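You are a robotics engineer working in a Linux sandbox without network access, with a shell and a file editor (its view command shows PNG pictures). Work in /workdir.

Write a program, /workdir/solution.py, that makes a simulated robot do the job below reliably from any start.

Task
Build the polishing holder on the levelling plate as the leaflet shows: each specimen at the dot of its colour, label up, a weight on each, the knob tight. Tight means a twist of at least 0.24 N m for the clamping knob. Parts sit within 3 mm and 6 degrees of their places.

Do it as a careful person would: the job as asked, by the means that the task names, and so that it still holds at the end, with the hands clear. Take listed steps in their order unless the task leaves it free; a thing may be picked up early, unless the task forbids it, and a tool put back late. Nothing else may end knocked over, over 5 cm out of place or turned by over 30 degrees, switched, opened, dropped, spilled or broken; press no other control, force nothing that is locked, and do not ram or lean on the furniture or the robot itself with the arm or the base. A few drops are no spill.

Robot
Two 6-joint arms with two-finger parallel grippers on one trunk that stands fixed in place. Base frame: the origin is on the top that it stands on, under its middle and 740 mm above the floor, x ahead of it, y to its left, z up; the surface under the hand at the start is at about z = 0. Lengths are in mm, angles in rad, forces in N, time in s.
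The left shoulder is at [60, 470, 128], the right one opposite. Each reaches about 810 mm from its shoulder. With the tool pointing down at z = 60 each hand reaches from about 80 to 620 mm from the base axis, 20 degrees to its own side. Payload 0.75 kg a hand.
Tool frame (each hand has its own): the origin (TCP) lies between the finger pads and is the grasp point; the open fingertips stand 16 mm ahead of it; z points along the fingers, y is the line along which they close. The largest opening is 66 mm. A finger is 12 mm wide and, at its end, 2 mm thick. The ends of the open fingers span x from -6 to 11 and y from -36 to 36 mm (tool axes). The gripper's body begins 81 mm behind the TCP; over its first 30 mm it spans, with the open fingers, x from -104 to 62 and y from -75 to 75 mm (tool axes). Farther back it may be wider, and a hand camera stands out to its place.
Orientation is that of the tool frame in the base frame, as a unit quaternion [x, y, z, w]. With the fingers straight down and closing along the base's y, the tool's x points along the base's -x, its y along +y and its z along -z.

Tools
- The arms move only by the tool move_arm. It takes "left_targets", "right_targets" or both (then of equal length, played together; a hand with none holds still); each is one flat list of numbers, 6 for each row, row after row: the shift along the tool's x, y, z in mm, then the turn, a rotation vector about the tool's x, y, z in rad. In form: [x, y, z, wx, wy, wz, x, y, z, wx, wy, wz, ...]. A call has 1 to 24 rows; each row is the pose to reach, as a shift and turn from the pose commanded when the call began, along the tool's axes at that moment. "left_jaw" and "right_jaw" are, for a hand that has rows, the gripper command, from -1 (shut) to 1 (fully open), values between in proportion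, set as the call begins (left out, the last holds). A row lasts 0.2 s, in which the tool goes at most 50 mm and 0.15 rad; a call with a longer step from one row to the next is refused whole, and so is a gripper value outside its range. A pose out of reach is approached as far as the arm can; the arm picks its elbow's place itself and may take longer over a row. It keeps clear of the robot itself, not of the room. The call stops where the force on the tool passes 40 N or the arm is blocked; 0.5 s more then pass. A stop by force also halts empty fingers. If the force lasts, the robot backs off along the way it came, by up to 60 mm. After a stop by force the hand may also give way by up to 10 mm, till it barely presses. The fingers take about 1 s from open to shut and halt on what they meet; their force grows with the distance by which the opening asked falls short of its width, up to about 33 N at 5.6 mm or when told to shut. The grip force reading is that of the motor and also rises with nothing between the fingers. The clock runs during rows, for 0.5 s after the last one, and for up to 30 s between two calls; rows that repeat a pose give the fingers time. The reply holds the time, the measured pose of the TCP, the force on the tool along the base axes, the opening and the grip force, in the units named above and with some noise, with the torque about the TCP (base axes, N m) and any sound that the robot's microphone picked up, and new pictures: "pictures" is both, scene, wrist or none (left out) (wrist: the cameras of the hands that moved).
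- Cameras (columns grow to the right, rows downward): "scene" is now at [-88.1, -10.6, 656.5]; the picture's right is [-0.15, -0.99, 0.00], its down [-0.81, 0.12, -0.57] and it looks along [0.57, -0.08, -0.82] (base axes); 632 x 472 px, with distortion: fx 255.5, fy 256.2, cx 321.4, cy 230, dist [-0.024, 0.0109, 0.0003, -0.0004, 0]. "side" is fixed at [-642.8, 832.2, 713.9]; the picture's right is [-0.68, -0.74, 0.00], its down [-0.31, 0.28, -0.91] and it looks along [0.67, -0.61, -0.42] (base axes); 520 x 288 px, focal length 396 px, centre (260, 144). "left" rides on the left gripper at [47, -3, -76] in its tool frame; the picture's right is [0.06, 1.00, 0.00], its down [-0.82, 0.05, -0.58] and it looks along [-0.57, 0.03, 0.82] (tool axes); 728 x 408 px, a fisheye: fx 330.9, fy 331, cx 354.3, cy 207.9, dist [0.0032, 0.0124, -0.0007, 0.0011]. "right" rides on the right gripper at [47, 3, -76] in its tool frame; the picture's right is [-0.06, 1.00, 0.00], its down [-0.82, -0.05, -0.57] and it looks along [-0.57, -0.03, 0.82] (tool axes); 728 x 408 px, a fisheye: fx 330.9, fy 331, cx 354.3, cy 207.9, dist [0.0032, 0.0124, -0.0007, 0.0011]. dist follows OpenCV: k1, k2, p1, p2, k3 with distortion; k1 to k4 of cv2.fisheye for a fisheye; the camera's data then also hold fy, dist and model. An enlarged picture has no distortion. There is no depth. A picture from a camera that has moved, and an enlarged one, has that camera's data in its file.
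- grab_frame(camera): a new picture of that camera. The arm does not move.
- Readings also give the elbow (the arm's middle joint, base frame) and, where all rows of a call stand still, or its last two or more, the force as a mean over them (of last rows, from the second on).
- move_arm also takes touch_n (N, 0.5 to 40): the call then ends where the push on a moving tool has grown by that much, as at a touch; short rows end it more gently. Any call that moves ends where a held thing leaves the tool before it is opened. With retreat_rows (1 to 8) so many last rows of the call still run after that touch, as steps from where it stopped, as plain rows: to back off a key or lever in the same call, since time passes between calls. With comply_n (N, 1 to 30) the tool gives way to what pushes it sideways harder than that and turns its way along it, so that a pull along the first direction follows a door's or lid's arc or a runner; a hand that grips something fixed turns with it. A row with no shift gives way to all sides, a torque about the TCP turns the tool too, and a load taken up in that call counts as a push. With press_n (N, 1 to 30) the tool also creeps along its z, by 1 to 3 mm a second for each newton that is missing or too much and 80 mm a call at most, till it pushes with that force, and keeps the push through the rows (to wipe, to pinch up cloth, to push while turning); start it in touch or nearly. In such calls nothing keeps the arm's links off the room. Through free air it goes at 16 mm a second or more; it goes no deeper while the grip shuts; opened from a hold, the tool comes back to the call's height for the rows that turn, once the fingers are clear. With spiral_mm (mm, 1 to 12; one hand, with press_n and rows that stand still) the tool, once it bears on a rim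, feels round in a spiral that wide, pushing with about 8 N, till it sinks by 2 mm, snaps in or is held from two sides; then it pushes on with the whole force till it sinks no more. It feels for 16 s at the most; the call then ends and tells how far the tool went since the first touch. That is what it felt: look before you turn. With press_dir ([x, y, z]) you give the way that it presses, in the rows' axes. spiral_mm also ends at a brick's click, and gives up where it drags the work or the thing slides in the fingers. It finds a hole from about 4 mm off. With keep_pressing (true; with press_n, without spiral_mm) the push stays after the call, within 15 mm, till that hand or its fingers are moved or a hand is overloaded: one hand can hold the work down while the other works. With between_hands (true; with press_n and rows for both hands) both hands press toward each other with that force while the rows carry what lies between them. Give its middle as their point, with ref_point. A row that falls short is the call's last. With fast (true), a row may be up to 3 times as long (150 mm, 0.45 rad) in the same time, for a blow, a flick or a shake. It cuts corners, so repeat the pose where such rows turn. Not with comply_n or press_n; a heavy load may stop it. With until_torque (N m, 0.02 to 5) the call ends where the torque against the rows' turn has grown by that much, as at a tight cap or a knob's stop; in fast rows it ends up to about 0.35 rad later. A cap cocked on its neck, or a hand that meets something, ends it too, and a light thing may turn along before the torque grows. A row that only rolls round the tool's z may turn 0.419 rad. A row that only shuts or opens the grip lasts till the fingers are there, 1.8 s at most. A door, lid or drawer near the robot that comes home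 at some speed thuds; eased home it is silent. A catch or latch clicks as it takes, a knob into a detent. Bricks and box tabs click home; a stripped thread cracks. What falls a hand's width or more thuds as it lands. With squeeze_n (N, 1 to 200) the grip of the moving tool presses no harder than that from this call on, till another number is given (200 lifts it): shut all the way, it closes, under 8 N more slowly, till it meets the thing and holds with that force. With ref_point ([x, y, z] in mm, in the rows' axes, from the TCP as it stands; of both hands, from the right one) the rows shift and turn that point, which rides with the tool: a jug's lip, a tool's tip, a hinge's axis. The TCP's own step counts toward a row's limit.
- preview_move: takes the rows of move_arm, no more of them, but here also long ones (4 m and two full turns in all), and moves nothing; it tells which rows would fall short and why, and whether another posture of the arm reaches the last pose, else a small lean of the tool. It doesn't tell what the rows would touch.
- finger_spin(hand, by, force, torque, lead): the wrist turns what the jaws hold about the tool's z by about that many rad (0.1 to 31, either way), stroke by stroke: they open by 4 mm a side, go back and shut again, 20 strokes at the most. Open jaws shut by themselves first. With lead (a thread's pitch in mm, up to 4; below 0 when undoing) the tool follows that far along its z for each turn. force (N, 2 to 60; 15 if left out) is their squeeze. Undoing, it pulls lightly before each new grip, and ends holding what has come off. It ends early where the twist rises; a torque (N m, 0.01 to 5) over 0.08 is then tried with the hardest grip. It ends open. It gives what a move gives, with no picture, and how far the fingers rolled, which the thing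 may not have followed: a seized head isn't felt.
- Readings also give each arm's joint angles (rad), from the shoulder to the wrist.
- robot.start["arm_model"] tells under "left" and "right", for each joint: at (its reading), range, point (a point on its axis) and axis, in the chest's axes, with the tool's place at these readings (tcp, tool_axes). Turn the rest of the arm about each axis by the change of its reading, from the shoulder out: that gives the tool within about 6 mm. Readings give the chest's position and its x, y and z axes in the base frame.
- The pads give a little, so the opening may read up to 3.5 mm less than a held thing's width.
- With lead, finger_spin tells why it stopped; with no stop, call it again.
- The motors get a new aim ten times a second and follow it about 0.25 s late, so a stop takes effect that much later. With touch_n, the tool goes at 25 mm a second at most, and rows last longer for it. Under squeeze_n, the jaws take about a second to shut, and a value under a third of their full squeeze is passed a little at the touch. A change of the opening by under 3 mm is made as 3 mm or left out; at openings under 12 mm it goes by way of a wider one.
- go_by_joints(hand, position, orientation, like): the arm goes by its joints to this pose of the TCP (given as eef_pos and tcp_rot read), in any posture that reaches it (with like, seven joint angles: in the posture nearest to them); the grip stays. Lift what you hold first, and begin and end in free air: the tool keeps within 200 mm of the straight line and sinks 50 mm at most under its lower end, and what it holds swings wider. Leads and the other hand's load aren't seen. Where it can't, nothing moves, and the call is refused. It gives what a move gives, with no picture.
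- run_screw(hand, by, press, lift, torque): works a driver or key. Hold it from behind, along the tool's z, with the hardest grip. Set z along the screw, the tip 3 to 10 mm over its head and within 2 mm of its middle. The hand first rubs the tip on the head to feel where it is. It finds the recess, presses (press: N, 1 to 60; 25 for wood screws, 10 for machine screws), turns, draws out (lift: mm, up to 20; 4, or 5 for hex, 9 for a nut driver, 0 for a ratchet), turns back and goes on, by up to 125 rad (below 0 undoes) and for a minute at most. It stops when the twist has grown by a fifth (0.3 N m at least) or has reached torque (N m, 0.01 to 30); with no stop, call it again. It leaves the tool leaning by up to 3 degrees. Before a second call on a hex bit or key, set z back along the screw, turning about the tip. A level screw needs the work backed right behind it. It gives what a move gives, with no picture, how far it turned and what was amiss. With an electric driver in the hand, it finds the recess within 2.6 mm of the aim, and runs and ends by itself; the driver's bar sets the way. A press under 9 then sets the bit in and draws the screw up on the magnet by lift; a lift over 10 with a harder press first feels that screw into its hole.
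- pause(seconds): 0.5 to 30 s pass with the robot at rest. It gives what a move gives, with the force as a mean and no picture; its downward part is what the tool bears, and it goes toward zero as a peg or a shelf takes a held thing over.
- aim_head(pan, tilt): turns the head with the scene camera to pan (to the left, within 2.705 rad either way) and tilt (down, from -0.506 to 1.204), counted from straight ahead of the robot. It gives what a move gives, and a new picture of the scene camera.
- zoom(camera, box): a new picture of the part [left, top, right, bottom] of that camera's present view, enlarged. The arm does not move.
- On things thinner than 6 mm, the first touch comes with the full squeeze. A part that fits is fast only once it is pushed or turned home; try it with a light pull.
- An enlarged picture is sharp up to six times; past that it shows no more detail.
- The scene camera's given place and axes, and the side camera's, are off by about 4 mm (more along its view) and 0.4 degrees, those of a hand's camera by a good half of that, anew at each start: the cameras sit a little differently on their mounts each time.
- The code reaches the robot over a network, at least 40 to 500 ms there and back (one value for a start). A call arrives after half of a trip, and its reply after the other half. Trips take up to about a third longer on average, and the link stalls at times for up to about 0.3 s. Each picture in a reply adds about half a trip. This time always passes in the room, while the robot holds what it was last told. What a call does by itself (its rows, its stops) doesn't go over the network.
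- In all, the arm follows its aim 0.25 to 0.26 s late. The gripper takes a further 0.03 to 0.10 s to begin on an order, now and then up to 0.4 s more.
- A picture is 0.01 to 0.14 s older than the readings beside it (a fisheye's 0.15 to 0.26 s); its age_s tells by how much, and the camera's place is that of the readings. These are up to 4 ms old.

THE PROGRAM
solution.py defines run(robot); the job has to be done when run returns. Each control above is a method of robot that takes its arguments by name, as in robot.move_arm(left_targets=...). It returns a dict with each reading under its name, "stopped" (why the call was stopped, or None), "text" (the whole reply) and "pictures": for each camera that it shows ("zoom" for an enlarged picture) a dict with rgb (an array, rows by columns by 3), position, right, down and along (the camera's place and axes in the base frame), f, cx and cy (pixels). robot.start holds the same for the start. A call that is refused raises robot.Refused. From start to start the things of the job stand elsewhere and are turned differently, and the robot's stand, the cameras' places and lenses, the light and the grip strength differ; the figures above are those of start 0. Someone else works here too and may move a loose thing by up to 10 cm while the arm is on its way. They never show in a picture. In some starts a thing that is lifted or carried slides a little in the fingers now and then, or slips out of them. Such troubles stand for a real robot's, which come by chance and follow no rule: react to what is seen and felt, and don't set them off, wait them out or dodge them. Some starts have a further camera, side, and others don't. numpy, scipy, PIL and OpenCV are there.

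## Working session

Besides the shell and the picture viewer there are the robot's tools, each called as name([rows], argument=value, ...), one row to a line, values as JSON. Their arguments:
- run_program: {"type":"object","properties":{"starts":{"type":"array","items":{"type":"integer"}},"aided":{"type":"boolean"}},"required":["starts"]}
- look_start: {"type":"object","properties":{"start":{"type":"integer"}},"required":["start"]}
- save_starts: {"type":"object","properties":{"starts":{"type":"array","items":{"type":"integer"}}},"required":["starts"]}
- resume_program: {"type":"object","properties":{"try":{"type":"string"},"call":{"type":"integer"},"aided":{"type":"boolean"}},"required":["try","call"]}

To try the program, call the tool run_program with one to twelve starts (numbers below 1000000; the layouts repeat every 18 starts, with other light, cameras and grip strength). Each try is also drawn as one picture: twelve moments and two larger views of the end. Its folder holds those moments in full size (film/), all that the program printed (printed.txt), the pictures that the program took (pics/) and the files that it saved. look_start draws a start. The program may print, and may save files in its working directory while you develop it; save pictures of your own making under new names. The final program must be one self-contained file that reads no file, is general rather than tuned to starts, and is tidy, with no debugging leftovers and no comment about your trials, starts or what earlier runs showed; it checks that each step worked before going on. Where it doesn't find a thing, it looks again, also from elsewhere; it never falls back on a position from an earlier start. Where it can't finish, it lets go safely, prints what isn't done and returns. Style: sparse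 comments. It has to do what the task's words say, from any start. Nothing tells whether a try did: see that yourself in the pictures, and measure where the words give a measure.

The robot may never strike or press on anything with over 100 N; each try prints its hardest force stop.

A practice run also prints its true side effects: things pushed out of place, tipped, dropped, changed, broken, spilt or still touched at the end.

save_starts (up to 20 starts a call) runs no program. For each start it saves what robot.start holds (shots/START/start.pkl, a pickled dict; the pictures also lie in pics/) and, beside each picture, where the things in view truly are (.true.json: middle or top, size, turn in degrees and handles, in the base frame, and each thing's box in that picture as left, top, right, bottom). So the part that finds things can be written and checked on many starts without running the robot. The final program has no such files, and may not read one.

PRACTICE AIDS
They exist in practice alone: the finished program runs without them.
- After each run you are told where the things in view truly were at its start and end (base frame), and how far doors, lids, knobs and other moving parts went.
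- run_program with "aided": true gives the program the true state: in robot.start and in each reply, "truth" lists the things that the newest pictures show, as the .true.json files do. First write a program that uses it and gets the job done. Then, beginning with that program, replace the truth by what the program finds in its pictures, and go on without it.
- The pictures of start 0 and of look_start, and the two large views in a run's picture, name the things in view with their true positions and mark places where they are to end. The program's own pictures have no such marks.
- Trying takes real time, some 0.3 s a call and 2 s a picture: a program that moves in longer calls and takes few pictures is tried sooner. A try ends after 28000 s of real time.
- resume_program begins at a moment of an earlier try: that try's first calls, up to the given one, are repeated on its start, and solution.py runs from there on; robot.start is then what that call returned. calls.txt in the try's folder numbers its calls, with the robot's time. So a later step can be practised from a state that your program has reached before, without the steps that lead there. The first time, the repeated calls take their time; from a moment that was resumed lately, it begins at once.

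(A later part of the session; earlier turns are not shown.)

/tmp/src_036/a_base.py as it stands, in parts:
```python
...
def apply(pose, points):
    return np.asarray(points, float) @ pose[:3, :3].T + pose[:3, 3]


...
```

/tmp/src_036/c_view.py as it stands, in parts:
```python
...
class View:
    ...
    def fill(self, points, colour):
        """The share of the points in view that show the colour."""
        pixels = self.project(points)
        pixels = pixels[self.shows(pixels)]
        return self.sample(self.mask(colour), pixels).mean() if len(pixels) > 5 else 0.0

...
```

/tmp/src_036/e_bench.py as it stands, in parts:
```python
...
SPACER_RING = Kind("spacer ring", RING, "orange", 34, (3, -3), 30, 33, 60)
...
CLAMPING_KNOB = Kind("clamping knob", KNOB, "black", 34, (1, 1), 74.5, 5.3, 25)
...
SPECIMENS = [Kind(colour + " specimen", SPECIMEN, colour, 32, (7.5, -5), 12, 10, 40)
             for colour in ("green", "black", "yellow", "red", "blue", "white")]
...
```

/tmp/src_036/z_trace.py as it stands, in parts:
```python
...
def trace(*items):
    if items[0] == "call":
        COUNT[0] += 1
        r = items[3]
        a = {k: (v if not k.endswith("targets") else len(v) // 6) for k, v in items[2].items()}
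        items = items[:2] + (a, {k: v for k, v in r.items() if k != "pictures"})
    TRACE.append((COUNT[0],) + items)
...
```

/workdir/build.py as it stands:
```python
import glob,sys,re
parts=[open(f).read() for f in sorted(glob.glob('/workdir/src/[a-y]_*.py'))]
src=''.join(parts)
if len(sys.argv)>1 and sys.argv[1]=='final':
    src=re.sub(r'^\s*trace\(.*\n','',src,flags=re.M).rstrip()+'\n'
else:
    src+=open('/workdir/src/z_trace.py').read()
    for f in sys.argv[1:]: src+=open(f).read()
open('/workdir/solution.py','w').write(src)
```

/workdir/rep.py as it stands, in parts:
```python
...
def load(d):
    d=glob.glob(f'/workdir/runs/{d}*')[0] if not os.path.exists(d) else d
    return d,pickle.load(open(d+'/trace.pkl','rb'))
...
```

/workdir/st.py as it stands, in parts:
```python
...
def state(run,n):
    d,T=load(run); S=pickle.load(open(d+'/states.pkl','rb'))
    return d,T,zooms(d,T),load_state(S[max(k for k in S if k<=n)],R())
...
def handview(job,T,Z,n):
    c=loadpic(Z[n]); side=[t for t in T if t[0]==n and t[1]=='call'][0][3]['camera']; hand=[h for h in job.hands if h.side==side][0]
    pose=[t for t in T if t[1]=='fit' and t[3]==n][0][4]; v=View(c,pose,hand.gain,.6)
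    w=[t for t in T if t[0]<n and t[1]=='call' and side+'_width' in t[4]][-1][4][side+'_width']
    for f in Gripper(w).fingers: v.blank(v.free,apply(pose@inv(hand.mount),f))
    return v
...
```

View /workdir/v/a.png

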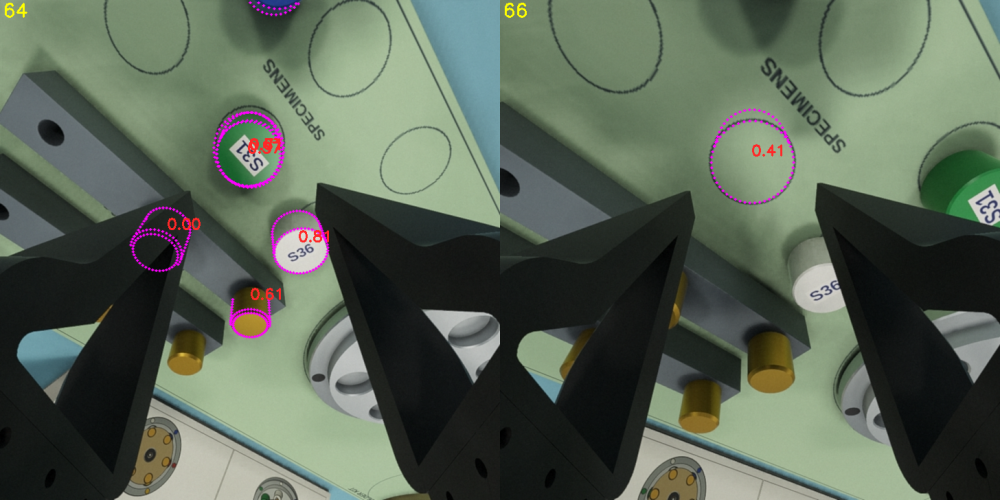

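```bash
cd /workdir; export OMP_NUM_THREADS=1; python3 - <<'E'
from rep import *
d,T=load('036_start231')
for t in T:
    if t[1]=='call' and t[0]==345: print(t[4].get('text')[600:])
d,T=load('036_start225')
for t in T:
    if t[1]=='call' and t[0]==68: print(t[4]['right_width'],t[4]['right_grip_force'])
d,T=load('033_start214')
for t in T:
    if t[1]=='call' and t[0]==67: print(t[4]['right_width'],t[4]['right_grip_force'])
E
cat src/c_view.py
```

```text
1.171, -0.002, 1.412, 1.159]
right_elbow: [148.8, -279.0, 349.1]
right hand out of reach, approached as far as the arm can: row 1 (row 1: the arm can't take that pose from this posture; short by 0.0 mm and 0.052 rad)
right joints allow a turn about the tool's z of: [1.745, -4.189]
chest position: [0.1, -0.1, 128.0]
chest axes: [[1.0, 0.0, 0.0], [0.0, 1.0, 0.0], [0.0, 0.0, 1.0]]
head pan, tilt: [-0.002, 1.1]
0.0 16.4
0.0 18.9
# ---------------------------------------------------------------- pictures

# Ranges of hue, saturation and value, once the mat has been brought to MAT_COLOUR.
MAT_COLOUR = np.array([178.0, 205.0, 176.0])
COLOURS = [
    ("red", (340, 11), (0.45, 1), (0.12, 9)), ("orange", (11, 33), (0.4, 1), (0.15, 9)),
    ("yellow", (35, 78), (0.48, 1), (0.12, 9)), ("tan", (20, 68), (0.15, 0.48), (0.25, 9)),
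    ("green", (110, 168), (0.42, 1), (0.12, 9)), ("blue", (212, 250), (0.45, 1), (0.15, 9)),
    ("black", (0, 360), (0, 0.6), (0, 0.3)), ("black", (0, 360), (0, 0.19), (0.3, 0.43)),
    ("white", (0, 360), (0, 0.1), (0.42, 9)), ("grey", (185, 250), (0.1, 0.3), (0.25, 0.68)),
    ("mat", (85, 145), (0.09, 0.25), (0.45, 9)),
]


def camera_pose(picture):
    axes = np.array([picture["right"], picture["down"], picture["along"]], float).T
    return frame(Rotation.from_matrix(axes).as_matrix(), picture["position"])


class View:
    """An enlarged picture with its camera's pose. doubt is the credit for a fit of the wrong colour."""

    def __init__(self, picture, pose, gain=1.0, doubt=0.15):
        self.rgb = np.ascontiguousarray(picture["rgb"], np.uint8)
        self.place(pose)
        self.f, self.centre = picture["f"], np.array([picture["cx"], picture["cy"]]) - 0.5
        self.height, self.width = self.rgb.shape[:2]
        self.tone = cv2.GaussianBlur(16 * np.sqrt(self.rgb.astype(np.float32) + 8), (0, 0), 1.0)
        self.free = np.ones(self.rgb.shape[:2], np.uint8)
        self.gain, self.doubt, self.responses, self.masks = gain, doubt, {}, {}

    def place(self, pose):
        self.pose, self.eye = pose, pose[:3, 3]

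    def project(self, points):
        local = (np.asarray(points, float) - self.eye) @ self.pose[:3, :3]
        return local[..., :2] / np.maximum(local[..., 2:], 1.0) * self.f + self.centre

    def ray(self, pixels):
        flat = (np.asarray(pixels, float) - self.centre) / self.f
        return np.concatenate([flat, np.ones_like(flat[..., :1])], -1) @ self.pose[:3, :3].T

    def on_level(self, pixels, z):
        way = self.ray(pixels)
        return self.eye + way * (z - self.eye[2]) / way[..., 2:]

    def scale(self, point):
        """Pixels to a millimetre at that point."""
        return self.f / max((point - self.eye) @ self.pose[:3, 2], 20.0)

    def shows(self, pixels):
        u, v = np.round(np.moveaxis(pixels, -1, 0)).astype(int)
        inside = (u >= 3) & (v >= 3) & (u < self.width - 3) & (v < self.height - 3)
        return inside & (self.free[v * inside, u * inside] > 0)

    def share(self, points):
        return self.shows(self.project(points)).mean()

    def sample(self, image, pixels):
        grid = np.atleast_2d(pixels).astype(np.float32).reshape(len(pixels), -1, 2)
        values = cv2.remap(image, grid, None, cv2.INTER_LINEAR, borderMode=cv2.BORDER_REPLICATE)
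        return values.reshape(pixels.shape[:-1] + image.shape[2:])

    def blank(self, mask, corners):
        """Clears a mask where a convex body shows."""
        hull = cv2.convexHull(np.clip(self.project(corners), -9000, 9000).astype(np.int32))
        cv2.fillConvexPoly(mask, hull, 0)
        cv2.polylines(mask, [hull], True, 0, 5)

    def cover(self, centres, radii):
        """Leaves out what some balls hide."""
        for centre, radius in zip(centres, radii):
            if (centre - self.eye) @ self.pose[:3, 2] > radius + 20:
                u, v = np.clip(self.project(centre), -9000, 9000)
                cv2.circle(self.free, (int(u), int(v)), int(radius * self.scale(centre)), 0, -1)

    def labelled(self, pose):
        """Whether a specimen's upper face has print on it."""
        grid = np.mgrid[-7:7.1:0.7, -7:7.1:0.7, 12:13].reshape(3, -1).T
        values = np.log(self.sample(self.rgb, self.project(apply(pose, grid))) + 15.0)
        return np.ptp(np.percentile(values, [5, 95], axis=0), axis=0).max() > 0.35

    def typical(self, points):
        """The median colour at those of the points that are in view."""
        pixels = self.project(points)
        pixels = pixels[self.shows(pixels)]
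        return np.median(self.sample(self.rgb, pixels), 0) + 1.0 if len(pixels) else np.ones(3)

    def mask(self, colour):
        if colour not in self.masks:
            even = cv2.blur(self.rgb, (3, 3)) * self.gain / 255
            hue, saturation, value = cv2.split(cv2.cvtColor(even.astype(np.float32), cv2.COLOR_RGB2HSV))
            self.masks[colour] = np.zeros_like(self.free)
            for (h0, h1), (s0, s1), (v0, v1) in (ranges for name, *ranges in COLOURS if name == colour):
                inside = (hue >= h0) & (hue <= h1) if h0 < h1 else (hue >= h0) | (hue <= h1)
                inside &= (saturation >= s0) & (saturation <= s1) & (value >= v0) & (value <= v1)
                self.masks[colour] |= inside
        return self.masks[colour]

    def patches(self, colour, stroke):
        """The outlines of the patches of a colour, largest first, without thin strokes."""
        pen = np.ones((max(int(stroke), 2),) * 2, np.uint8)
        mask = cv2.morphologyEx(self.mask(colour) & self.free, cv2.MORPH_OPEN, pen)
        outlines = cv2.findContours(mask, cv2.RETR_EXTERNAL, cv2.CHAIN_APPROX_NONE)[0]
        return sorted(outlines, key=cv2.contourArea, reverse=True)

    def fill(self, points, colour):
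        """The share of the points in view that show the colour."""
        pixels = self.project(points)
        pixels = pixels[self.shows(pixels)]
        return self.sample(self.mask(colour), pixels).mean() if len(pixels) > 5 else 0.0

    def spill(self, corners, colour):
        """The share of a line around a convex body that shows the colour."""
        hull = cv2.convexHull(self.project(corners).astype(np.float32))[:, 0]
        return self.sample(self.mask(colour), hull + 0.35 * (hull - hull.mean(0))).mean()

    def contour(self, shape, pose, others=()):
        """The shape's visible edge points, their pixels and their normals in the picture."""
        points, tangents = shape.outline(local_to(pose, self.eye))
        points, tangents = apply(pose, points), tangents @ pose[:3, :3].T
        pixels = self.project(points)
        seen = self.shows(pixels) & unhidden(points, self.eye, others, 1.0)
        along = self.project(points + 0.1 * tangents) - pixels
        along /= np.maximum(norm(along, axis=1, keepdims=True), 1e-9)
        return points[seen], pixels[seen], (along[:, ::-1] * [1, -1])[seen]

    def edges(self, pixels, normals, reach):
        """For each pixel, the offset and strength of the likeliest edge along its normal."""
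        step = max(0.5, reach / 16)
        gap = max(1, int(round(0.9 / step)))
        offsets = np.arange(-np.ceil(reach / step) - gap - 1, np.ceil(reach / step) + gap + 2) * step
        line = pixels[:, None] + offsets[:, None] * normals[:, None]
        along = (normals[:, ::-1] * [1, -1])[:, None]
        rows = [self.sample(self.tone, line + k * along) for k in (-2.5, 0, 2.5)]
        profile = sum(rows) / 3
        slope = norm(profile[:, 2 * gap:] - profile[:, :-2 * gap], axis=2)
        slant = norm(rows[2] - rows[0], axis=2)[:, gap:-gap]
        offsets = offsets[gap + 1:-gap - 1]
        before, here, after = slope[:, :-2], slope[:, 1:-1], slope[:, 2:]
        peak = (here >= before) & (here >= after) & (here > 0.7 * slant[:, 1:-1])
        merit = peak * np.sqrt(here) * np.exp(-0.8 * (offsets / reach) ** 2)
        k = merit.argmax(1)
        a, b, c, good = (m[np.arange(len(k)), k] for m in (before, here, after, peak))
        fine = np.clip(0.5 * (a - c) / np.minimum(a - 2 * b + c, -1e-6), -0.5, 0.5)
        return offsets[k] + step * fine, b * good

    def shrunk(self, image, shrink):
        padded = np.pad(image.astype(np.float32), [(0, shrink)] * 2 + [(0, 0)] * (image.ndim - 2), "edge")
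        return cv2.resize(padded, None, fx=1 / shrink, fy=1 / shrink, interpolation=cv2.INTER_AREA)

    def response(self, shrink):
        """How well an edge of each of eight directions shows, on a coarser grid."""
        if shrink not in self.responses:
            small = self.shrunk(self.tone, shrink)
            gx, gy = (cv2.Sobel(small, cv2.CV_32F, *d) / 4 for d in ((1, 0), (0, 1)))
            xx, xy, yy = (gx * gx).sum(2), (gx * gy).sum(2), (gy * gy).sum(2)
            maps = []
            for angle in np.arange(8) * np.pi / 8:
                c, s = np.cos(angle), np.sin(angle)
                across = np.maximum(c * c * xx + 2 * c * s * xy + s * s * yy, 0)
                net = np.sqrt(across) - 1.5 * np.sqrt(np.maximum(xx + yy - across, 0)) - 2
                net = np.maximum(net, 0).astype(np.float32)
                maps.append(cv2.GaussianBlur(net / (net + 10), (0, 0), 0.8))
            self.responses[shrink] = maps
        return self.responses[shrink]


def mat_gain(view, plate):
    """The factors that undo the camera's colour cast, from the mat around the plate."""
    return MAT_COLOUR / view.typical(apply(plate, around(105, np.linspace(0, 6.2, 90), -12)))


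class Fit:
    """A pose, with the share of the outline that the picture bears out."""

    def __init__(self, pose, support=0.0):
        self.pose, self.support = pose, support


def refine(view, shape, pose, reach, slack, others=()):
    """Moves the pose till the outline lies on the picture's edges.

    reach is how far off the outline may be (mm); slack is how far the pose may stray from the
    given one, in place (mm), tilt and heading (rad).
    """
    prior, stiffness = pose, 1 / np.repeat(slack, (3, 2, 1)) ** 2
    scale = view.scale(pose[:3, 3])
    finest = max(2.0, 0.5 * scale)
    for span in np.geomspace(max(reach * scale, finest), finest, 5).tolist() + [finest] * 2:
        points, pixels, normals = view.contour(shape, pose, others)
        if len(points) < 12:
            return Fit(pose)
        offsets, strengths = view.edges(pixels, normals, span)
        trust = strengths ** 2 / (strengths ** 2 + 25)
        local = (points - view.eye) @ view.pose[:3, :3]
        pull = np.c_[normals, -(normals * local[:, :2]).sum(1) / local[:, 2]]
        pull = (pull * view.f / local[:, 2:]) @ view.pose[:3, :3].T
        jacobian = np.c_[pull, np.cross(points - pose[:3, 3], pull)]
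        stray = difference(pose, prior)
        step = np.zeros(6)
        for softness in np.array([1.0, 0.5, 0.3, 0.2, 0.2]) * span:
            weights = trust / (1 + ((offsets - jacobian @ step) / softness) ** 2) ** 2 / span ** 2
            lhs = (jacobian.T * weights) @ jacobian + np.diag(stiffness)
            step = np.linalg.solve(lhs, jacobian.T @ (weights * offsets) - stiffness * stray)
        pose = advanced(pose, step)
    close = np.exp(-((offsets - jacobian @ step) / (0.5 * finest)) ** 2)
    whole = len(view.contour(shape, pose)[0]) if others else 0
    return Fit(pose, float(trust @ close / np.sqrt(len(points) * max(whole, len(points)))))


def slide(view, shape, guesses, reach, others=(), colour=None, keep=3):
    """Slides each guess across the picture; returns those that then match it best."""
    scale = view.scale(guesses[0][:3, 3])
    shrink = max(1, int(round(scale * max(0.7, shape.radius / 70))))
    half = int(np.ceil(reach * scale / shrink))
    layers = view.response(shrink) + ([view.shrunk(view.mask(colour), shrink)] if colour else [])
    layers = [np.pad(layer, half + 1) for layer in layers]
    rows, columns = np.mgrid[-half:half + 1, -half:half + 1]
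    nearness = 1 - 0.15 * (rows ** 2 + columns ** 2) / half ** 2

    def average(which, pixels):
        cells = np.round((pixels + 0.5) / shrink - 0.5).astype(int) + 1
        return sum(layers[k][v:v + 2 * half + 1, u:u + 2 * half + 1]
                   for k, (u, v) in zip(which, cells)) / max(len(cells), 1)

    found = []
    for pose in guesses:
        _, pixels, normals = view.contour(shape, pose, others)
        if len(pixels) < 12:
            continue
        directions = np.round(np.arctan2(normals[:, 1], normals[:, 0]) * 8 / np.pi).astype(int) % 8
        total = average(directions, pixels) * nearness * len(pixels) ** 0.3
        if colour:
            flesh = apply(pose, shape.flesh[::2])
            flesh = view.project(flesh[unhidden(flesh, view.eye, others, -1)])
            total = total * (view.doubt + average([8] * len(flesh), flesh[view.shows(flesh)]))
        v, u = np.unravel_index(total.argmax(), total.shape)
        middle = pose[:3, 3]
        old = view.ray(view.project(middle))
        new = view.ray(view.project(middle) + shrink * np.array([u - half, v - half]))
        found.append((total.max(), shifted(pose, (new - old) * norm(middle - view.eye) / norm(old))))
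    return [pose for _, pose in sorted(found, key=lambda f: -f[0])[:keep]]


def match(view, shape, guesses, reach, slack, others=(), colour=None):
    """The best fit near any of the guesses."""
    fits = [refine(view, shape, guess, max(2.0, shape.radius / 25), slack, others)
            for guess in slide(view, shape, guesses, reach, others, colour, 3 + len(guesses) // 12)]
    for fit in fits if colour else ():
        flesh = apply(fit.pose, shape.flesh)
        flesh = flesh[unhidden(flesh, view.eye, others, -1)]
        fit.support *= min(1.0, view.doubt + view.fill(flesh, colour))
    return max(fits, key=lambda fit: fit.support, default=Fit(guesses[0]))


def locate(view, shape, pose, reach, slack, others=(), colour=None, spins=(0.0,)):
    """Finds a shape that is within about reach (mm) of the given pose."""
    way = unit(pose[:3, 3] - view.eye)
    stride = norm(pose[:3, 3] - view.eye) * max(0.02, 0.7 / shape.radius)
    count = int(min(reach, 1.5 * slack[0]) / stride + 0.5)
    guesses = [shifted(spun(pose, spin), way * stride * k)
               for k in range(-count, count + 1) for spin in spins]
    return match(view, shape, guesses, reach, slack, others, colour)
```

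```bash
cd /workdir; export OMP_NUM_THREADS=1; cat > k17.py <<'E'
from rep import *
import collections
R=collections.defaultdict(list)
for d in sorted(glob.glob('/workdir/runs/03[36]_start*'))+sorted(glob.glob('/workdir/runs/024_start*')):
    T=pickle.load(open(d+'/trace.pkl','rb')); name=None
    for i,t in enumerate(T):
        if t[1]=='plan': name=t[2]
        if t[1]=='fit' and t[2]=='take':
            nxt=[u for u in T[i:] if u[1] in('trouble','sight','plan')][0]
            R[name].append((round(t[7],2),os.path.basename(d)[9:],t[0],nxt[2][8:40] if nxt[1]=='trouble' else ''))
for k,v in R.items(): print(k,len(v),sorted(v)[:5])
E
python3 k17.py; grep -n "SEEN" src/*.py | head -3; sed -n 1,140p src/e_bench.py
```

```text
specimen disc 39 [(0.65, '211', 39, ''), (0.68, '200', 52, 'the left arm stopped: stopped in'), (0.68, '229', 39, ''), (0.69, '222', 39, ''), (0.69, '233', 40, '')]
green specimen 38 [(np.float64(0.4), '214', 64, 'the fingers missed the green spe'), (np.float64(0.41), '225', 66, 'the fingers missed the green spe'), (0.61, '110', 66, ''), (0.61, '229', 64, ''), (0.62, '120', 66, '')]
black specimen 36 [(0.66, '120', 86, ''), (0.68, '232', 90, ''), (0.69, '133', 84, ''), (0.7, '203', 90, ''), (0.7, '206', 86, '')]
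yellow specimen 37 [(np.float64(0.04), '130', 102, "the yellow specimen has moved')"), (0.61, '223', 106, ''), (0.72, '114', 110, ''), (0.76, '232', 110, ''), (0.77, '222', 104, '')]
red specimen 36 [(0.73, '220', 131, ''), (0.77, '104', 137, ''), (0.77, '201', 133, ''), (0.77, '211', 124, ''), (0.77, '231', 136, '')]
blue specimen 37 [(0.63, '203', 159, ''), (0.67, '213', 157, ''), (0.67, '233', 160, ''), (0.68, '226', 148, ''), (0.7, '211', 145, '')]
white specimen 36 [(np.float64(0.48), '216', 176, ''), (np.float64(0.55), '226', 174, ''), (np.float64(0.56), '130', 191, ''), (np.float64(0.66), '127', 167, ''), (np.float64(0.69), '203', 180, '')]
spacer ring 38 [(np.float64(0.03), '114', 199, "the spacer ring has moved')"), (np.float64(0.04), '232', 208, "the spacer ring has moved')"), (np.float64(0.06), '205', 228, "the spacer ring has moved')"), (0.74, '133', 238, ''), (0.76, '127', 212, '')]
guide disc 35 [(0.7, '229', 215, ''), (0.71, '211', 217, ''), (0.72, '222', 220, ''), (0.72, '232', 245, ''), (0.73, '226', 222, '')]
clamping knob 36 [(np.float64(0.25), '223', 247, "the clamping knob has moved')"), (np.float64(0.43), '127', 267, ''), (np.float64(0.45), '118', 252, ''), (np.float64(0.46), '199', 262, ''), (np.float64(0.46), '226', 245, '')]
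load weight 235 [(0.48, '101', 456, ''), (0.5, '228', 331, 'the fingers are held up by somet'), (0.52, '118', 462, ''), (0.52, '231', 376, ''), (0.53, '120', 337, 'the right arm stopped: stopped i')]
src/e_bench.py:33:SEEN = 0.28
src/e_bench.py:225:                if fit.support > SEEN and view.share(apply(fit.pose, kind.shape.skin)) > 0.7:
src/e_bench.py:315:        there = fit.support > SEEN and norm(np.cross(off, toward)) < 2.8 * play and -8 < off @ toward < 5
# ---------------------------------------------------------------- the bench

def stances(*leans):
    """Orientations for pairs of a lean (degrees) and a number of headings."""
    return [about_z(2 * np.pi * k / count) @ about_y(np.radians(lean))
            for lean, count in leans for k in range(count)]


class Kind:
    """What the parts of one sort have in common.

    width is where the fingers take it; pinch is how far up its axis, from its top side and from
    its under side; seat is the height of its middle over the plate when built in; entry is how
    far over the seat it meets what guides it; hover is how far over it it can move sideways.
    """

    def __init__(self, name, shape, colour, width, pinch, seat, entry, hover, mass=0.0):
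        self.name, self.shape, self.colour, self.width, self.pinch = name, shape, colour, width, pinch
        self.seat, self.entry, self.hover, self.mass = seat, entry, hover, mass
        self.wide = shape.radius > 50
        self.spins = SIXTHS if self.wide else np.radians(np.arange(0, 360, 15))


SPECIMEN_DISC = Kind("specimen disc", DISC, "white", 32, (7, 7), 12, 57, 85, mass=0.4)
SPACER_RING = Kind("spacer ring", RING, "orange", 34, (3, -3), 30, 33, 60)
GUIDE_DISC = Kind("guide disc", GUIDE, "tan", 32, (6, 6), 47, 21, 50, mass=0.17)
CLAMPING_KNOB = Kind("clamping knob", KNOB, "black", 34, (1, 1), 74.5, 5.3, 25)
LOAD_WEIGHT = Kind("load weight", WEIGHT, "yellow", 24, (12, 6), 47, 20, 62, mass=0.1)
SPECIMENS = [Kind(colour + " specimen", SPECIMEN, colour, 32, (7.5, -5), 12, 10, 40)
             for colour in ("green", "black", "yellow", "red", "blue", "white")]
DOT_COLOURS = {"green": (60, 165, 95), "black": (45, 48, 52), "yellow": (215, 195, 50),
               "red": (185, 60, 58), "blue": (55, 90, 200), "white": (220, 225, 225)}
SEEN = 0.28
KNOB_HOME = 67.0


class Part:
    def __init__(self, kind):
        self.kind = kind
        self.pose = None
        self.seat = None
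        self.tried = []


def levelled(pose):
    """The same round thing, with its y axis level."""
    x, y, _ = pose[:3, 2]
    return frame(about_z(np.arctan2(y, x)) @ about_y(tilt(pose)), pose[:3, 3])


def gaps(points, obstacles):
    """From each point to the nearest of some posed shapes, as far as that is near."""
    least = np.full(len(points), 200.0)
    for shape, pose in obstacles:
        local = local_to(pose, points)
        if (local ** 2).sum(1).min() < (shape.size + 75) ** 2:
            least = np.minimum(least, shape.distance(local))
    return least


def count_near(pose, poses):
    return sum(norm((pose - other)[:3, 3]) < 25 for other in poses)


class Bench:
    """Where things are. A built-in part has a seat, its pose on the plate."""

    TABLE = Block(820, 1280, 100), frame(None, (325, 0, -50))
    ROBOT = [(Shape([(0, 0, 56, 0, 48), (0, 0, 44, 0, 110)]), frame()),
             (Shape([(0, 0, 32, 0, 600)]), frame(about_y(-0.33), (0, 0, 90)))]
    ROBOT += [(Shape([(0, 0, 116, 0, 20), (0, 0, 96, 0, 170), (-110, 0, 85, 0, 90)]), frame(None, (60, y, 0)))
              for y in (470, -470)]

    def __init__(self):
        kinds = [SPECIMEN_DISC, *SPECIMENS, SPACER_RING, GUIDE_DISC, CLAMPING_KNOB] + [LOAD_WEIGHT] * 6
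        self.parts = [Part(kind) for kind in kinds]
        self.plate = self.mat = None
        self.racks, self.leaflet, self.dots = [], [], {}
        self.failures, self.mirages = [], []
        self.guide, self.knob = self.parts[8:10]
        self.tight = False

    def loose(self):
        return [part for part in self.parts if part.seat is None]

    def exposed(self):
        """The small parts that are built in, and neither covered nor caught by the thread."""
        parts = self.parts[1:8] if self.guide.seat is None else self.parts[9:]
        return [part for part in parts if part.seat is not None
                and (part is not self.knob or part.seat[2, 3] > CLAMPING_KNOB.seat - 2)]

    def place_of(self, part):
        return part.pose if part.seat is None else self.plate @ part.seat

    def things(self, *but):
        """The plate and the parts, as posed shapes."""
        return [(PLATE, self.plate)] + [(part.kind.shape, self.place_of(part)) for part in self.parts
                                        if part not in but and self.place_of(part) is not None]

    def fixed(self):
        """The racks, and the holder as far as it is built."""
        return self.racks + self.things(*self.loose())

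    def vacant(self, pose, *but):
        return all(norm((pose - other)[:3, 3]) > 17 for _, other in self.things(*but))

    def on_holder(self, part):
        return norm((part.pose - self.plate)[:2, 3]) < PLATE.radius + part.kind.shape.radius

    def obstacles(self, *but):
        return [self.TABLE, self.mat] + self.ROBOT + self.racks + self.leaflet + self.things(*but)

    def top(self):
        """The highest built-in disc, else the plate."""
        discs = [(part.kind.shape, self.place_of(part)) for part in self.parts
                 if part.kind.wide and part.seat is not None]
        return discs[-1] if discs else (PLATE, self.plate)

    def landmarks(self):
        """The top disc with what stands firm on it, and what else on the holder may hide them."""
        top, firm = self.top(), (WEIGHT, KNOB) if self.tight else ()
        built = self.things(*self.loose())
        return ([top] + [thing for thing in built if thing[0] in firm],
                [thing for thing in built if thing[0] not in (top[0], *firm)])

    def seats(self, kind):
        """The free places for a kind; the holes of the top disc say exactly where."""
        if kind in SPECIMENS:
            angles = [self.dots[kind.colour]]
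        elif kind is LOAD_WEIGHT:
            angles = SIXTHS
        else:
            return [shifted(self.plate, UP * kind.seat)]
        holes = apply(self.top()[1], around(PITCH_RADIUS, np.array(angles)))
        holes[:, 2] = self.plate[2, 3] + kind.seat
        taken = [self.place_of(part)[:3, 3] for part in self.parts if part.seat is not None]
        return [frame(self.plate[:3, :3], hole) for hole in holes
                if norm(taken - hole, axis=1).min() > 10]

    def gap_under(self, shape, pose):
```

```bash
cd /workdir; sed -n 140,330p src/e_bench.py
```

```text
    def gap_under(self, shape, pose):
        """How far the shape could sink onto the table, the mat or the holder."""
        points = apply(pose, shape.skin)
        ground = np.zeros(len(points))
        for base, place in (self.mat, (PLATE, self.plate), self.top()):
            top = place[2, 3] + base.level
            under = np.c_[points[:, :2], np.full(len(points), top - 3)]
            ground[base.distance(local_to(place, under)) < 0] = top
        return (points[:, 2] - ground).min()

    def rested(self, view, shape, pose):
        """Moves the pose along the line of sight till the shape rests on something."""
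        way = pose[:3, 3] - view.eye
        for _ in range(2):
            pose = shifted(pose, -way / min(way[2], -0.2 * norm(way)) * self.gap_under(shape, pose))
        return pose

    def read_dots(self, view):
        colours = np.array([view.typical(apply(self.plate, around(3, SIXTHS) + dot)) * view.gain
                            for dot in around(DOT_RADIUS, SIXTHS)])
        wanted = np.array(list(DOT_COLOURS.values()))
        misfit = norm(np.log(wanted[:, None]) - np.log(colours), axis=2)
        self.dots = dict(zip(DOT_COLOURS, SIXTHS[linear_sum_assignment(misfit)[1]]))

    def find_fixtures(self, view):
        """The mat and the leaflet behind it."""
        stroke = 4 * view.scale(self.plate[:3, 3])
        edge = np.vstack([patch[:, 0] for patch in view.patches("mat", stroke)
                          if cv2.contourArea(patch) > 80 * stroke ** 2])
        edge = view.on_level(edge, MAT_HEIGHT)[:, :2].astype(np.float32)
        middle, sides, degrees = cv2.minAreaRect(edge[norm(edge - self.plate[:2, 3], axis=1) < 480])
        self.mat = Block(*sides, 2 * MAT_HEIGHT), frame(about_z(np.radians(degrees)), (*middle, 0))
        self.racks, self.leaflet = [], []
        for patch in view.patches("white", 1)[:3]:
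            foot = view.on_level(patch[:, 0], 0)
            front = foot[foot[:, 0] < foot[:, 0].min() + 25]
            if np.ptp(front[:, 1]) > 200 and front[:, 0].min() > self.plate[0, 3]:
                pose = frame(about_y(0.47), (np.median(front[:, 0]) - 3, front[:, 1].mean(), 0))
                board = Block(30, np.ptp(front[:, 1]) + 16, 700), pose @ frame(None, (15, 0, 0))
                self.leaflet.append(board)

    def find_racks(self, view, close_up):
        """Finds the racks on the mat; close_up gives an enlarged view of some points."""
        mat, place = self.mat
        beside = np.ones_like(view.free)
        view.blank(beside, apply(place, mat.skin))
        view.mask("grey")[beside > 0] = 0
        view.blank(view.mask("grey"), apply(self.plate, PLATE.skin))
        guesses = [spun(shifted(place, UP * MAT_HEIGHT), spin) for spin in (0, np.pi / 2)]
        for _ in range(4):
            fit = match(view, RACK, guesses, mat.half.max(), (3, 0.01, 0.1), colour="grey")
            pose = self.rested(view, RACK, fit.pose)
            near = close_up(apply(pose, RACK.skin * (4, 1.4, 1)))
            for shape, known in self.racks:
                near.blank(near.mask("grey"), apply(known, shape.skin))
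            fit = locate(near, RACK, pose, 40, (2, 0.01, 0.1), colour="grey")
            if fit.support > 0.2:
                self.racks.append((RACK, self.rested(near, RACK, fit.pose)))
            view.blank(view.mask("grey"), apply(fit.pose, RACK.skin))

    def detect(self, view, only=None):
        """The loose parts that the view shows, as (kind, fit); only limits them to one colour."""
        kinds = list(dict.fromkeys(part.kind for part in self.loose()))
        built = [(part.kind.shape, self.place_of(part)) for part in self.parts
                 if part.seat is not None and not part.kind.wide]
        stroke = 2.5 * view.f / view.eye[2]
        found = []
        for colour in [only] if only else dict.fromkeys(kind.colour for kind in kinds):
            patches = cv2.drawContours(np.zeros_like(view.free), view.patches(colour, stroke), -1, 1, -1)
            for shape, pose in built + self.racks * (colour == "black"):
                view.blank(patches, apply(pose, shape.skin))
            for _ in range(14):
                _, depth, _, pixel = cv2.minMaxLoc(cv2.distanceTransform(patches, cv2.DIST_L2, 5))
                if depth < 2 * stroke:
                    break
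                spot = self.spot_at(view, pixel)
                radius = depth / view.scale(spot)
                fits = [(kind, self.identify(view, kind, spot)) for kind in kinds
                        if kind.colour == colour and 0.35 < radius / kind.shape.radius < 2.1
                        and self.open_table(view, spot)]
                for kind, fit in fits if colour == "black" else ():
                    insert = apply(fit.pose, around(5.2, np.arange(20) * np.pi / 10, kind.shape.level))
                    if (view.fill(insert, "yellow") > 0.2) != (kind is CLAMPING_KNOB):
                        fit.support *= 0.7
                kind, fit = max(fits, key=lambda pair: pair[1].support, default=(None, Fit(None)))
                if fit.support > SEEN and view.share(apply(fit.pose, kind.shape.skin)) > 0.7:
                    view.blank(patches, apply(fit.pose, kind.shape.skin))
                    if abs(self.gap_under(kind.shape, fit.pose)) < 9 or not kind.wide:
                        fit.pose = self.rested(view, kind.shape, fit.pose)
                    found.append((kind, fit))
                if fits:
                    cv2.circle(patches, pixel, int(depth) + 2, 0, -1)
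                else:
                    cv2.floodFill(patches, None, pixel, 0)
        return found

    def spot_at(self, view, pixel):
        """Where a part is that shows at the pixel: on the holder, else on the table."""
        shape, pose = self.top()
        level = pose[2, 3] + shape.level
        over = norm((view.on_level(pixel, level + 4) - pose[:3, 3])[:2]) < shape.radius
        return view.on_level(pixel, level + 12 if over else 20)

    def open_table(self, view, spot):
        """Whether the spot is on the table, and not behind the robot or the leaflet."""
        table, pose = self.TABLE
        return ((spot - view.eye) @ view.pose[:3, 2] > 0
                and (abs(local_to(pose, spot)) < table.half)[:2].all()
                and unhidden(spot[None], view.eye, self.ROBOT + self.leaflet, -8)[0])

    def identify(self, view, kind, spot):
        """The best fit of a kind at the spot. It takes good evidence to call a part propped up."""
        shape = kind.shape
        others = [(other, pose) for other, pose in self.fixed()
                  if norm(pose[:3, 3] - spot) < other.size + 130]

        def attempt(rotations, sway, guesses=()):
            resting = [self.rested(view, shape, frame(r, spot - r @ shape.bulk)) for r in rotations]
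            return match(view, shape, [*resting, *guesses], 0.4 * shape.radius + 10, (8, sway, 0.3),
                         others, kind.colour)

        if kind.wide:
            fit = attempt([about_z(spin) for spin in ONE_SIXTH], 0.25)
            if fit.support < 0.55:
                rough = attempt(stances((0, 1), (12, 6), (24, 10), (36, 12)), 0.25).pose
                propped = locate(view, shape, rough, 30, (25, 0.15, 0.3), others, kind.colour, ONE_SIXTH)
                fit = propped if propped.support > fit.support + 0.06 else fit
            return fit
        holes = apply(self.plate, around(PITCH_RADIUS, SIXTHS, kind.seat))
        sunk = [frame(None, hole) for hole in holes if norm((hole - spot)[:2]) < 30]
        fit = attempt(stances((0, 1), (90, 14), (180, 1)), 0.05, sunk)
        if fit.support < 0.7:
            again = locate(view, shape, fit.pose, 10, (8, 0.05, 0.3), others, kind.colour)
            if again.support > fit.support and abs(self.gap_under(shape, again.pose)) < 7:
                fit = again
            propped = attempt(stances((25, 8), (60, 10), (120, 10), (155, 8)), 0.25)
            fit = propped if propped.support > fit.support + 0.06 else fit
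        if kind.colour not in ("black", "white"):
            fit.support *= min(1.0, 1.2 - view.spill(apply(fit.pose, shape.skin), kind.colour))
        fit.pose = levelled(self.righted(view, kind, fit.pose))
        return fit

    def righted(self, view, kind, pose):
        """Tells a part's top from its bottom where its outline does not."""
        over = pose @ frame(about_y(np.pi))
        if kind in SPECIMENS:
            near, far = (pose, over) if local_to(pose, view.eye)[2] > 0 else (over, pose)
            return near if view.labelled(near) else far
        return over if kind is SPACER_RING and pose[2, 2] < 0 else pose

    def credit(self, fit):
        """A sighting counts less far from the mat, and where a close look has shown nothing."""
        off_mat = gaps(fit.pose[None, :3, 3], [self.mat])[0]
        return fit.support - 0.001 * off_mat - 0.15 * count_near(fit.pose, self.mirages)

    def take_stock(self, sightings):
        """Gives each loose part the best free sighting of its kind, or else of its colour."""
        for part in self.loose():
            part.pose = None
        sightings = sorted((pair for pair in sightings if self.credit(pair[1]) > 0.18),
                           key=lambda pair: -self.credit(pair[1]))
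        for key in (lambda kind: kind, lambda kind: kind.colour):
            for kind, fit in sightings:
                waiting = [part for part in self.loose() if part.pose is None
                           and key(part.kind) == key(kind) and part.kind.wide == kind.wide]
                if waiting and self.vacant(fit.pose):
                    waiting[0].pose = fit.pose

    def sits(self, view, part, goal):
        """The part's pose, if the view shows it sitting at the goal."""
        kind = part.kind
        fit = locate(view, kind.shape, goal, 10, (6, 0.08, 0.1), self.things(part), kind.colour)
        toward, off = unit(view.eye - goal[:3, 3]), (fit.pose - goal)[:3, 3]
        trace("check", kind.name, np.r_[off, norm(np.cross(off, toward)), off @ toward, np.degrees(tilt(fit.pose))], fit.support)
        play = 1.7 if kind is LOAD_WEIGHT else 1.0
        there = fit.support > SEEN and norm(np.cross(off, toward)) < 2.8 * play and -8 < off @ toward < 5
        upright = tilt(fit.pose) < 0.1 * play and (kind not in SPECIMENS or view.labelled(fit.pose))
        return fit.pose if there and upright else None

    def seat(self, part, goal, seen):
        """Notes the part as built in; a disc has some play on the post."""
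        askew = wrap(heading(seen) - heading(self.plate), np.pi / 3) * part.kind.wide
        part.seat = frame(about_z(askew), local_to(self.plate, goal[:3, 3]))
```

```bash
cd /workdir; cat src/b_shape.py; python3 build.py final; awk 'length>110{print FILENAME": "FNR": "length}' solution.py; grep -n "trace" solution.py; python3 -m pyflakes solution.py 2>&1 | head; wc solution.py
```

```text
# ---------------------------------------------------------------- shapes

def segment(start, end, fractions):
    """Points along a straight edge, with their tangents."""
    start, end = np.asarray(start, float), np.asarray(end, float)
    return start + np.outer(fractions, end - start), np.tile(unit(end - start), (len(fractions), 1))


def joined(pieces):
    return tuple(np.vstack(column) for column in zip(*pieces))


class Shape:
    """Upright cylinders (x, y, radius, bottom, top) and visible circles (x, y, radius, z)."""

    def __init__(self, solids, circles=(), flanks=()):
        self.solids = np.array(solids, float)
        self.circles, self.flanks = circles, flanks
        self.radius = (np.hypot(*self.solids[:, :2].T) + self.solids[:, 2]).max()
        self.size = np.hypot(self.radius, abs(self.solids[:, 3:]).max())
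        self.bulk, self.level = UP * self.solids[0, 3:].mean(), self.solids[0, 4]
        self.skin, self.flesh = (
            np.vstack([around(radius - inset, np.arange(16) * np.pi / 8, z) + [x, y, 0]
                       for x, y, radius, bottom, top in solids for z in (bottom + inset, top - inset)])
            for inset in (0, 2.5))

    def hides(self, points, eye, grow=0.0):
        hidden = np.zeros(len(points), bool)
        way = eye - points
        a = np.maximum((way[:, :2] ** 2).sum(1), 1e-9)
        rise = np.where(abs(way[:, 2]) < 1e-6, 1e-6, way[:, 2])
        for x, y, radius, bottom, top in self.solids:
            off = points[:, :2] - [x, y]
            b = (off * way[:, :2]).sum(1)
            room = b * b - a * ((off ** 2).sum(1) - (radius + grow) ** 2)
            root = np.sqrt(np.maximum(room, 0))
            t0, t1 = (bottom - grow - points[:, 2]) / rise, (top + grow - points[:, 2]) / rise
            enter = np.maximum(np.maximum((-b - root) / a, np.minimum(t0, t1)), 0)
            leave = np.minimum(np.minimum((-b + root) / a, np.maximum(t0, t1)), 1)
            hidden |= (room > 0) & (leave > enter)
        return hidden

    def outline(self, eye):
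        """Points and tangents of the edges that are seen from eye."""
        pieces = []
        for x, y, radius, z in self.circles:
            angles = np.linspace(0, 2 * np.pi, int(12 * radius ** 0.5), endpoint=False)
            pieces.append((around(radius, angles, z) + [x, y, 0], around(1, angles + np.pi / 2)))
        distance = np.hypot(eye[0], eye[1])
        for radius, bottom, top in self.flanks:
            for side in (-1, 1) if distance > 1.2 * radius else ():
                angle = np.arctan2(eye[1], eye[0]) + side * np.arccos(radius / distance)
                slope = np.sin(angle_between(eye, UP))
                count = int((top - bottom) * slope / 2) + 1
                pieces.append(segment(around(radius, angle, bottom), around(radius, angle, top),
                                      (np.arange(count) + 1) / (count + 1)))
        points, tangents = joined(pieces)
        seen = ~self.hides(points, eye, -0.3)
        return points[seen], tangents[seen]

    def distance(self, points):
        """From each point to the nearest solid; negative inside."""
        s = self.solids[:, None, :]
        across = np.hypot(points[:, 0] - s[..., 0], points[:, 1] - s[..., 1]) - s[..., 2]
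        along = np.maximum(s[..., 3] - points[:, 2], points[:, 2] - s[..., 4])
        outside = np.hypot(np.maximum(across, 0), np.maximum(along, 0))
        return (outside + np.minimum(np.maximum(across, along), 0)).min(0)


class Block:
    def __init__(self, *sides):
        self.half = np.array(sides) / 2
        self.radius, self.size, self.level = self.half[:2].min(), norm(self.half), self.half[2]
        self.skin = self.half * [(x, y, z) for z in (1, -1)
                                 for x, y in ((1, 1), (1, -1), (-1, -1), (-1, 1))]
        self.flesh = self.half * [(x, y, 1) for x in (-0.7, 0.7) for y in np.linspace(-0.95, 0.95, 20)]

    def hides(self, points, eye, grow=0.0):
        way = np.where(abs(eye - points) < 1e-6, 1e-6, eye - points)
        t0, t1 = (-self.half - grow - points) / way, (self.half + grow - points) / way
        return np.minimum(t0, t1).max(1).clip(min=0) < np.maximum(t0, t1).min(1).clip(max=1)

    def outline(self, eye):
        corners = self.skin[:4]
        return joined(segment(a, b, np.linspace(0.1, 0.9, int(8 + norm(a - b) / 8)))
                      for a, b in zip(corners, np.roll(corners, 1, 0)))

    def distance(self, points):
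        beyond = abs(points) - self.half
        return norm(np.maximum(beyond, 0), axis=1) + np.minimum(beyond.max(1), 0)


def unhidden(points, eye, others, grow):
    seen = np.ones(len(points), bool)
    for shape, pose in others:
        seen &= ~shape.hides(local_to(pose, points), local_to(pose, eye), grow)
    return seen


class Group:
    """Posed shapes that move as one, in the frame of the first."""

    def __init__(self, members):
        self.radius = members[0][0].radius
        self.members = [(shape, inv(members[0][1]) @ pose) for shape, pose in members]

    def outline(self, eye):
        pieces = []
        for k, (shape, pose) in enumerate(self.members):
            points, tangents = shape.outline(local_to(pose, eye))
            points, tangents = apply(pose, points), tangents @ pose[:3, :3].T
            seen = unhidden(points, eye, self.members[:k] + self.members[k + 1:], 0.5)
            pieces.append((points[seen], tangents[seen]))
        return joined(pieces)


class Gripper:
    """The gripper at one opening, in the tool frame: balls that wrap it, and its fingers' edges."""

    SECTIONS = [(16, -1.5, 8, 0, 2.5), (8, -4, 10, 0.5, 6), (0, -6.5, 11.5, 1, 9.5),
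                (-10, -10, 13.5, 2, 14), (-20, -14, 15.5, 3, 18), (-30, -19, 18, 3.5, 23),
                (-40, -23, 22, 4.5, 26.5), (-52, -28, 31, 5.5, 29), (-65, -21, 21, 6, 29)]
    BODY = ([(x, y, -90, 20) for x in (-10, 10) for y in range(-64, 65, 16)]
            + [(x, y, z, 20) for x, z in ((-35, -100), (-55, -128), (-80, -112), (-100, -112),
                                          (-105, -128), (20, -120)) for y in (-14, 14)]
            + [(48, 0, -82, 19)] + [(0, 0, z, 55) for z in (-170, -205)])
    radius = 40.0

    def __init__(self, width):
        self.sides = [(np.array([0, side * width / 2, 0]), np.array([1, side, 1])) for side in (-1, 1)]
        finger = np.array([(x, y, z) for z, x0, x1, y0, y1 in self.SECTIONS
                           for x in (x0, (x0 + x1) / 2, x1) for y in (y0, y1)])
        self.fingers = [base + finger * mirror for base, mirror in self.sides]
        self.points = np.vstack(self.fingers + [np.array(self.BODY)[:, :3]])
        self.margins = np.r_[np.tile((16 - finger[:, 2]) / 30, 2), np.array(self.BODY)[:, 3]]

    def outline(self, eye):
        edges = [((8.15, 3.05, 14.8), (15.2, 17.8, -20), np.linspace(0.04, 0.8, 24)),
                 ((-1.3, -0.1, 14.9), (-19.4, 4.5, -40), np.linspace(0.04, 0.6, 24)),
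                 ((8.15, -0.1, 14.8), (-1.3, -0.1, 14.9), np.linspace(0.25, 0.75, 8))]
        return joined(segment(base + mirror * a, base + mirror * b, fractions)
                      for base, mirror in self.sides for a, b, fractions in edges)


gripper_at = lru_cache(maxsize=32)(Gripper)


def centred(*circles):
    return [(0, 0, radius, z) for radius, z in circles]


def sixfold(at, radius, z):
    return [(x, y, radius, z) for x, y, _ in around(at, SIXTHS)]


def turned(solids, circles):
    """A shape from stacked cylinders (radius, bottom, top)."""
    return Shape([(0, 0) + solid for solid in solids], circles, solids)


# Sizes in mm. A loose part has its origin in its middle; the plate has it on its top face.
PITCH_RADIUS, DOT_RADIUS, PLATE_HEIGHT, MAT_HEIGHT = 56.0, 86.0, 20.0, 8.0
PLATE = Shape([(0, 0, 93, -12, 0), (0, 0, 10.4, 0, 57), (0, 0, 4, 57, 70)],
              centred((93, 0)) + sixfold(DOT_RADIUS, 6, 0))
DISC = Shape([(0, 0, 78, -12, -2), (0, 0, 16, -2, 12)],
             centred((78, -2), (16, 12)) + sixfold(PITCH_RADIUS, 17.5, -2))
GUIDE = Shape([(0, 0, 68, -11, -3.75), (0, 0, 16, -3.75, 11)],
              centred((68, -3), (16, 11)) + sixfold(PITCH_RADIUS, 6.4, -3) + sixfold(PITCH_RADIUS, 5.4, -4))
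SPECIMEN = turned([(16, -12, 12)], centred((16, 11.6), (16, -11.6)))
RING = turned([(17, -6, 6)], centred((17, 5.4), (17, -5.4), (10.9, 6), (10.9, -6)))
KNOB = turned([(17, -3, 9), (10, -9, -3)], centred((16.8, 8.6), (16.8, -3), (6.4, 9), (4.1, 9), (10, -9)))
WEIGHT = turned([(12, -1, 23), (5, -23, -1)], centred((12, 21.5), (10.5, 23), (12, -1), (5, -22.5)))
RACK = Block(26, 184, 22)


python3.13: No module named pyflakes
 1911 10660 90139 solution.py
```

```bash
cd /workdir; cat st.py; cat dev.py | head -30
```

```text
# helpers to replay perception offline on a saved job state
from rep import *
exec(open('/workdir/src/z_trace.py').read().split('_match, _init')[0].replace("def trace(*items):","def trace_(*items):")); trace=lambda *a:None
exec('def _shared'+open('/workdir/src/z_trace.py').read().split('def _shared')[1].split('def _saving')[0])
class R: Refused=Exception
def state(run,n):
    d,T=load(run); S=pickle.load(open(d+'/states.pkl','rb'))
    return d,T,zooms(d,T),load_state(S[max(k for k in S if k<=n)],R())
def scene(job,Z,n):
    c=loadpic(Z[n]); return View(c,camera_pose(c)@job.head.fix,job.head.gain)
def handview(job,T,Z,n):
    c=loadpic(Z[n]); side=[t for t in T if t[0]==n and t[1]=='call'][0][3]['camera']; hand=[h for h in job.hands if h.side==side][0]
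    pose=[t for t in T if t[1]=='fit' and t[3]==n][0][4]; v=View(c,pose,hand.gain,.6)
    w=[t for t in T if t[0]<n and t[1]=='call' and side+'_width' in t[4]][-1][4][side+'_width']
    for f in Gripper(w).fingers: v.blank(v.free,apply(pose@inv(hand.mount),f))
    return v
def show(k,f): return f'{k.name} {f.pose[:3,3].round()} t{np.degrees(tilt(f.pose)):.0f} s{f.support:.2f}'
import glob, json, pickle, sys, os
from PIL import Image
for f in sorted(glob.glob('/workdir/src/[a-y]_*.py')): exec(compile(open(f).read(),f,'exec'))
np.set_printoptions(suppress=True,linewidth=170,precision=2)
def loadpic(f):
    c=json.load(open(f.replace('.png','.json'))); c['rgb']=np.array(Image.open(f).convert('RGB')); return c
def draw(view,items,others=()):
    im=view.rgb.copy(); im[view.free==0]//=2; im[view.free==0,2]+=50
    for shape,pose in items:
        for u in view.contour(shape,pose,others)[1]: cv2.circle(im,(int(u[0]*16),int(u[1]*16)),22,(255,0,255),-1,cv2.LINE_AA,4)
    return im
def sheet(ims,out,cols=4,size=400):
    ims=[cv2.resize(i,None,fx=size/max(i.shape[:2]),fy=size/max(i.shape[:2]),interpolation=cv2.INTER_AREA) for i in ims]
    h=max(i.shape[0] for i in ims)
    M=np.zeros((-(-len(ims)//cols)*h,cols*size,3),np.uint8)
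    for k,i in enumerate(ims): M[k//cols*h:k//cols*h+i.shape[0],k%cols*size:k%cols*size+i.shape[1]]=i
    Image.fromarray(M).save(out)
def truth(n):
    return json.load(open(f'/workdir/shots/{n%18}/pics/000_scene.true.json'))['things']
def surveys():
    for d in sorted(glob.glob('/workdir/runs/00[78]_*')):
        yield int(d.split('start')[1]),[loadpic(f) for f in sorted(glob.glob(d+'/pics/*zoom.png'))]
def pinhole(c,f=520,n=728):
    K=np.array([[c['f'],0,c['cx']-.5],[0,c['fy'],c['cy']-.5],[0,0,1]]); P=np.array([[f,0,n/2-.5],[0,f,n/2-.5],[0,0,1]])
    m=cv2.fisheye.initUndistortRectifyMap(K,np.array(c['dist'],float),np.eye(3),P,(n,n),cv2.CV_32FC1)
    return dict(c,rgb=cv2.remap(c['rgb'],*m,cv2.INTER_CUBIC),f=f,cx=n/2,cy=n/2)
```

```bash
cd /workdir; export OMP_NUM_THREADS=1; cat > k18.py <<'E'
from st import *
import collections
Rr=collections.defaultdict(list)
KINDS={k.name:k for k in [SPECIMEN_DISC,SPACER_RING,GUIDE_DISC,CLAMPING_KNOB,LOAD_WEIGHT]+SPECIMENS}
for d in sorted(glob.glob('/workdir/runs/03[36]_start*')):
    run=os.path.basename(d)
    try: d,T,Z,job=state(run,200)
    except Exception as e: print(run,e); continue
    for i,t in enumerate(T):
        if t[1]=='plan': name=t[2]
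        if t[1]=='fit' and t[2]=='take':
            k=KINDS[name]; v=handview(job,T,Z,t[3])
            Rr[name].append((round(float(v.fill(apply(t[6],k.shape.flesh),k.colour)),2),round(float(t[7]),2),run[9:]))
for k,v in Rr.items(): print(k,len(v),sorted(v)[:5])
E
python3 k18.py
```

```text
specimen disc 26 [(0.33, 0.8, '216'), (0.35, 0.76, '226'), (0.44, 0.76, '206'), (0.54, 0.74, '231'), (0.54, 0.84, '198')]
green specimen 26 [(0.0, 0.4, '214'), (0.0, 0.41, '225'), (0.53, 0.67, '205'), (0.56, 0.61, '229'), (0.56, 0.67, '206')]
black specimen 24 [(0.41, 0.77, '200'), (0.44, 0.81, '222'), (0.44, 0.84, '218'), (0.47, 0.8, '229'), (0.5, 0.7, '206')]
yellow specimen 24 [(0.53, 0.84, '231'), (0.62, 0.85, '213'), (0.66, 0.77, '222'), (0.66, 0.8, '201'), (0.69, 0.76, '232')]
red specimen 24 [(0.44, 0.79, '233'), (0.47, 0.73, '220'), (0.47, 0.77, '201'), (0.47, 0.77, '231'), (0.5, 0.78, '229')]
blue specimen 24 [(0.44, 0.82, '220'), (0.5, 0.68, '226'), (0.53, 0.8, '225'), (0.56, 0.67, '213'), (0.56, 0.7, '211')]
white specimen 24 [(0.0, 0.48, '216'), (0.03, 0.55, '226'), (0.28, 0.69, '203'), (0.34, 0.84, '220'), (0.5, 0.83, '225')]
spacer ring 26 [(0.0, 0.04, '232'), (0.0, 0.06, '205'), (1.0, 0.77, '198'), (1.0, 0.79, '216'), (1.0, 0.81, '199')]
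guide disc 24 [(0.9, 0.79, '206'), (0.92, 0.75, '200'), (0.92, 0.77, '218'), (0.92, 0.8, '225'), (0.92, 0.82, '199')]
clamping knob 25 [(0.0, 0.25, '223'), (0.11, 0.46, '226'), (0.16, 0.46, '199'), (0.25, 0.51, '216'), (0.48, 0.63, '208')]
load weight 161 [(0.39, 0.62, '222'), (0.72, 0.85, '214'), (0.73, 0.78, '201'), (0.75, 0.71, '229'), (0.77, 0.72, '229')]
```

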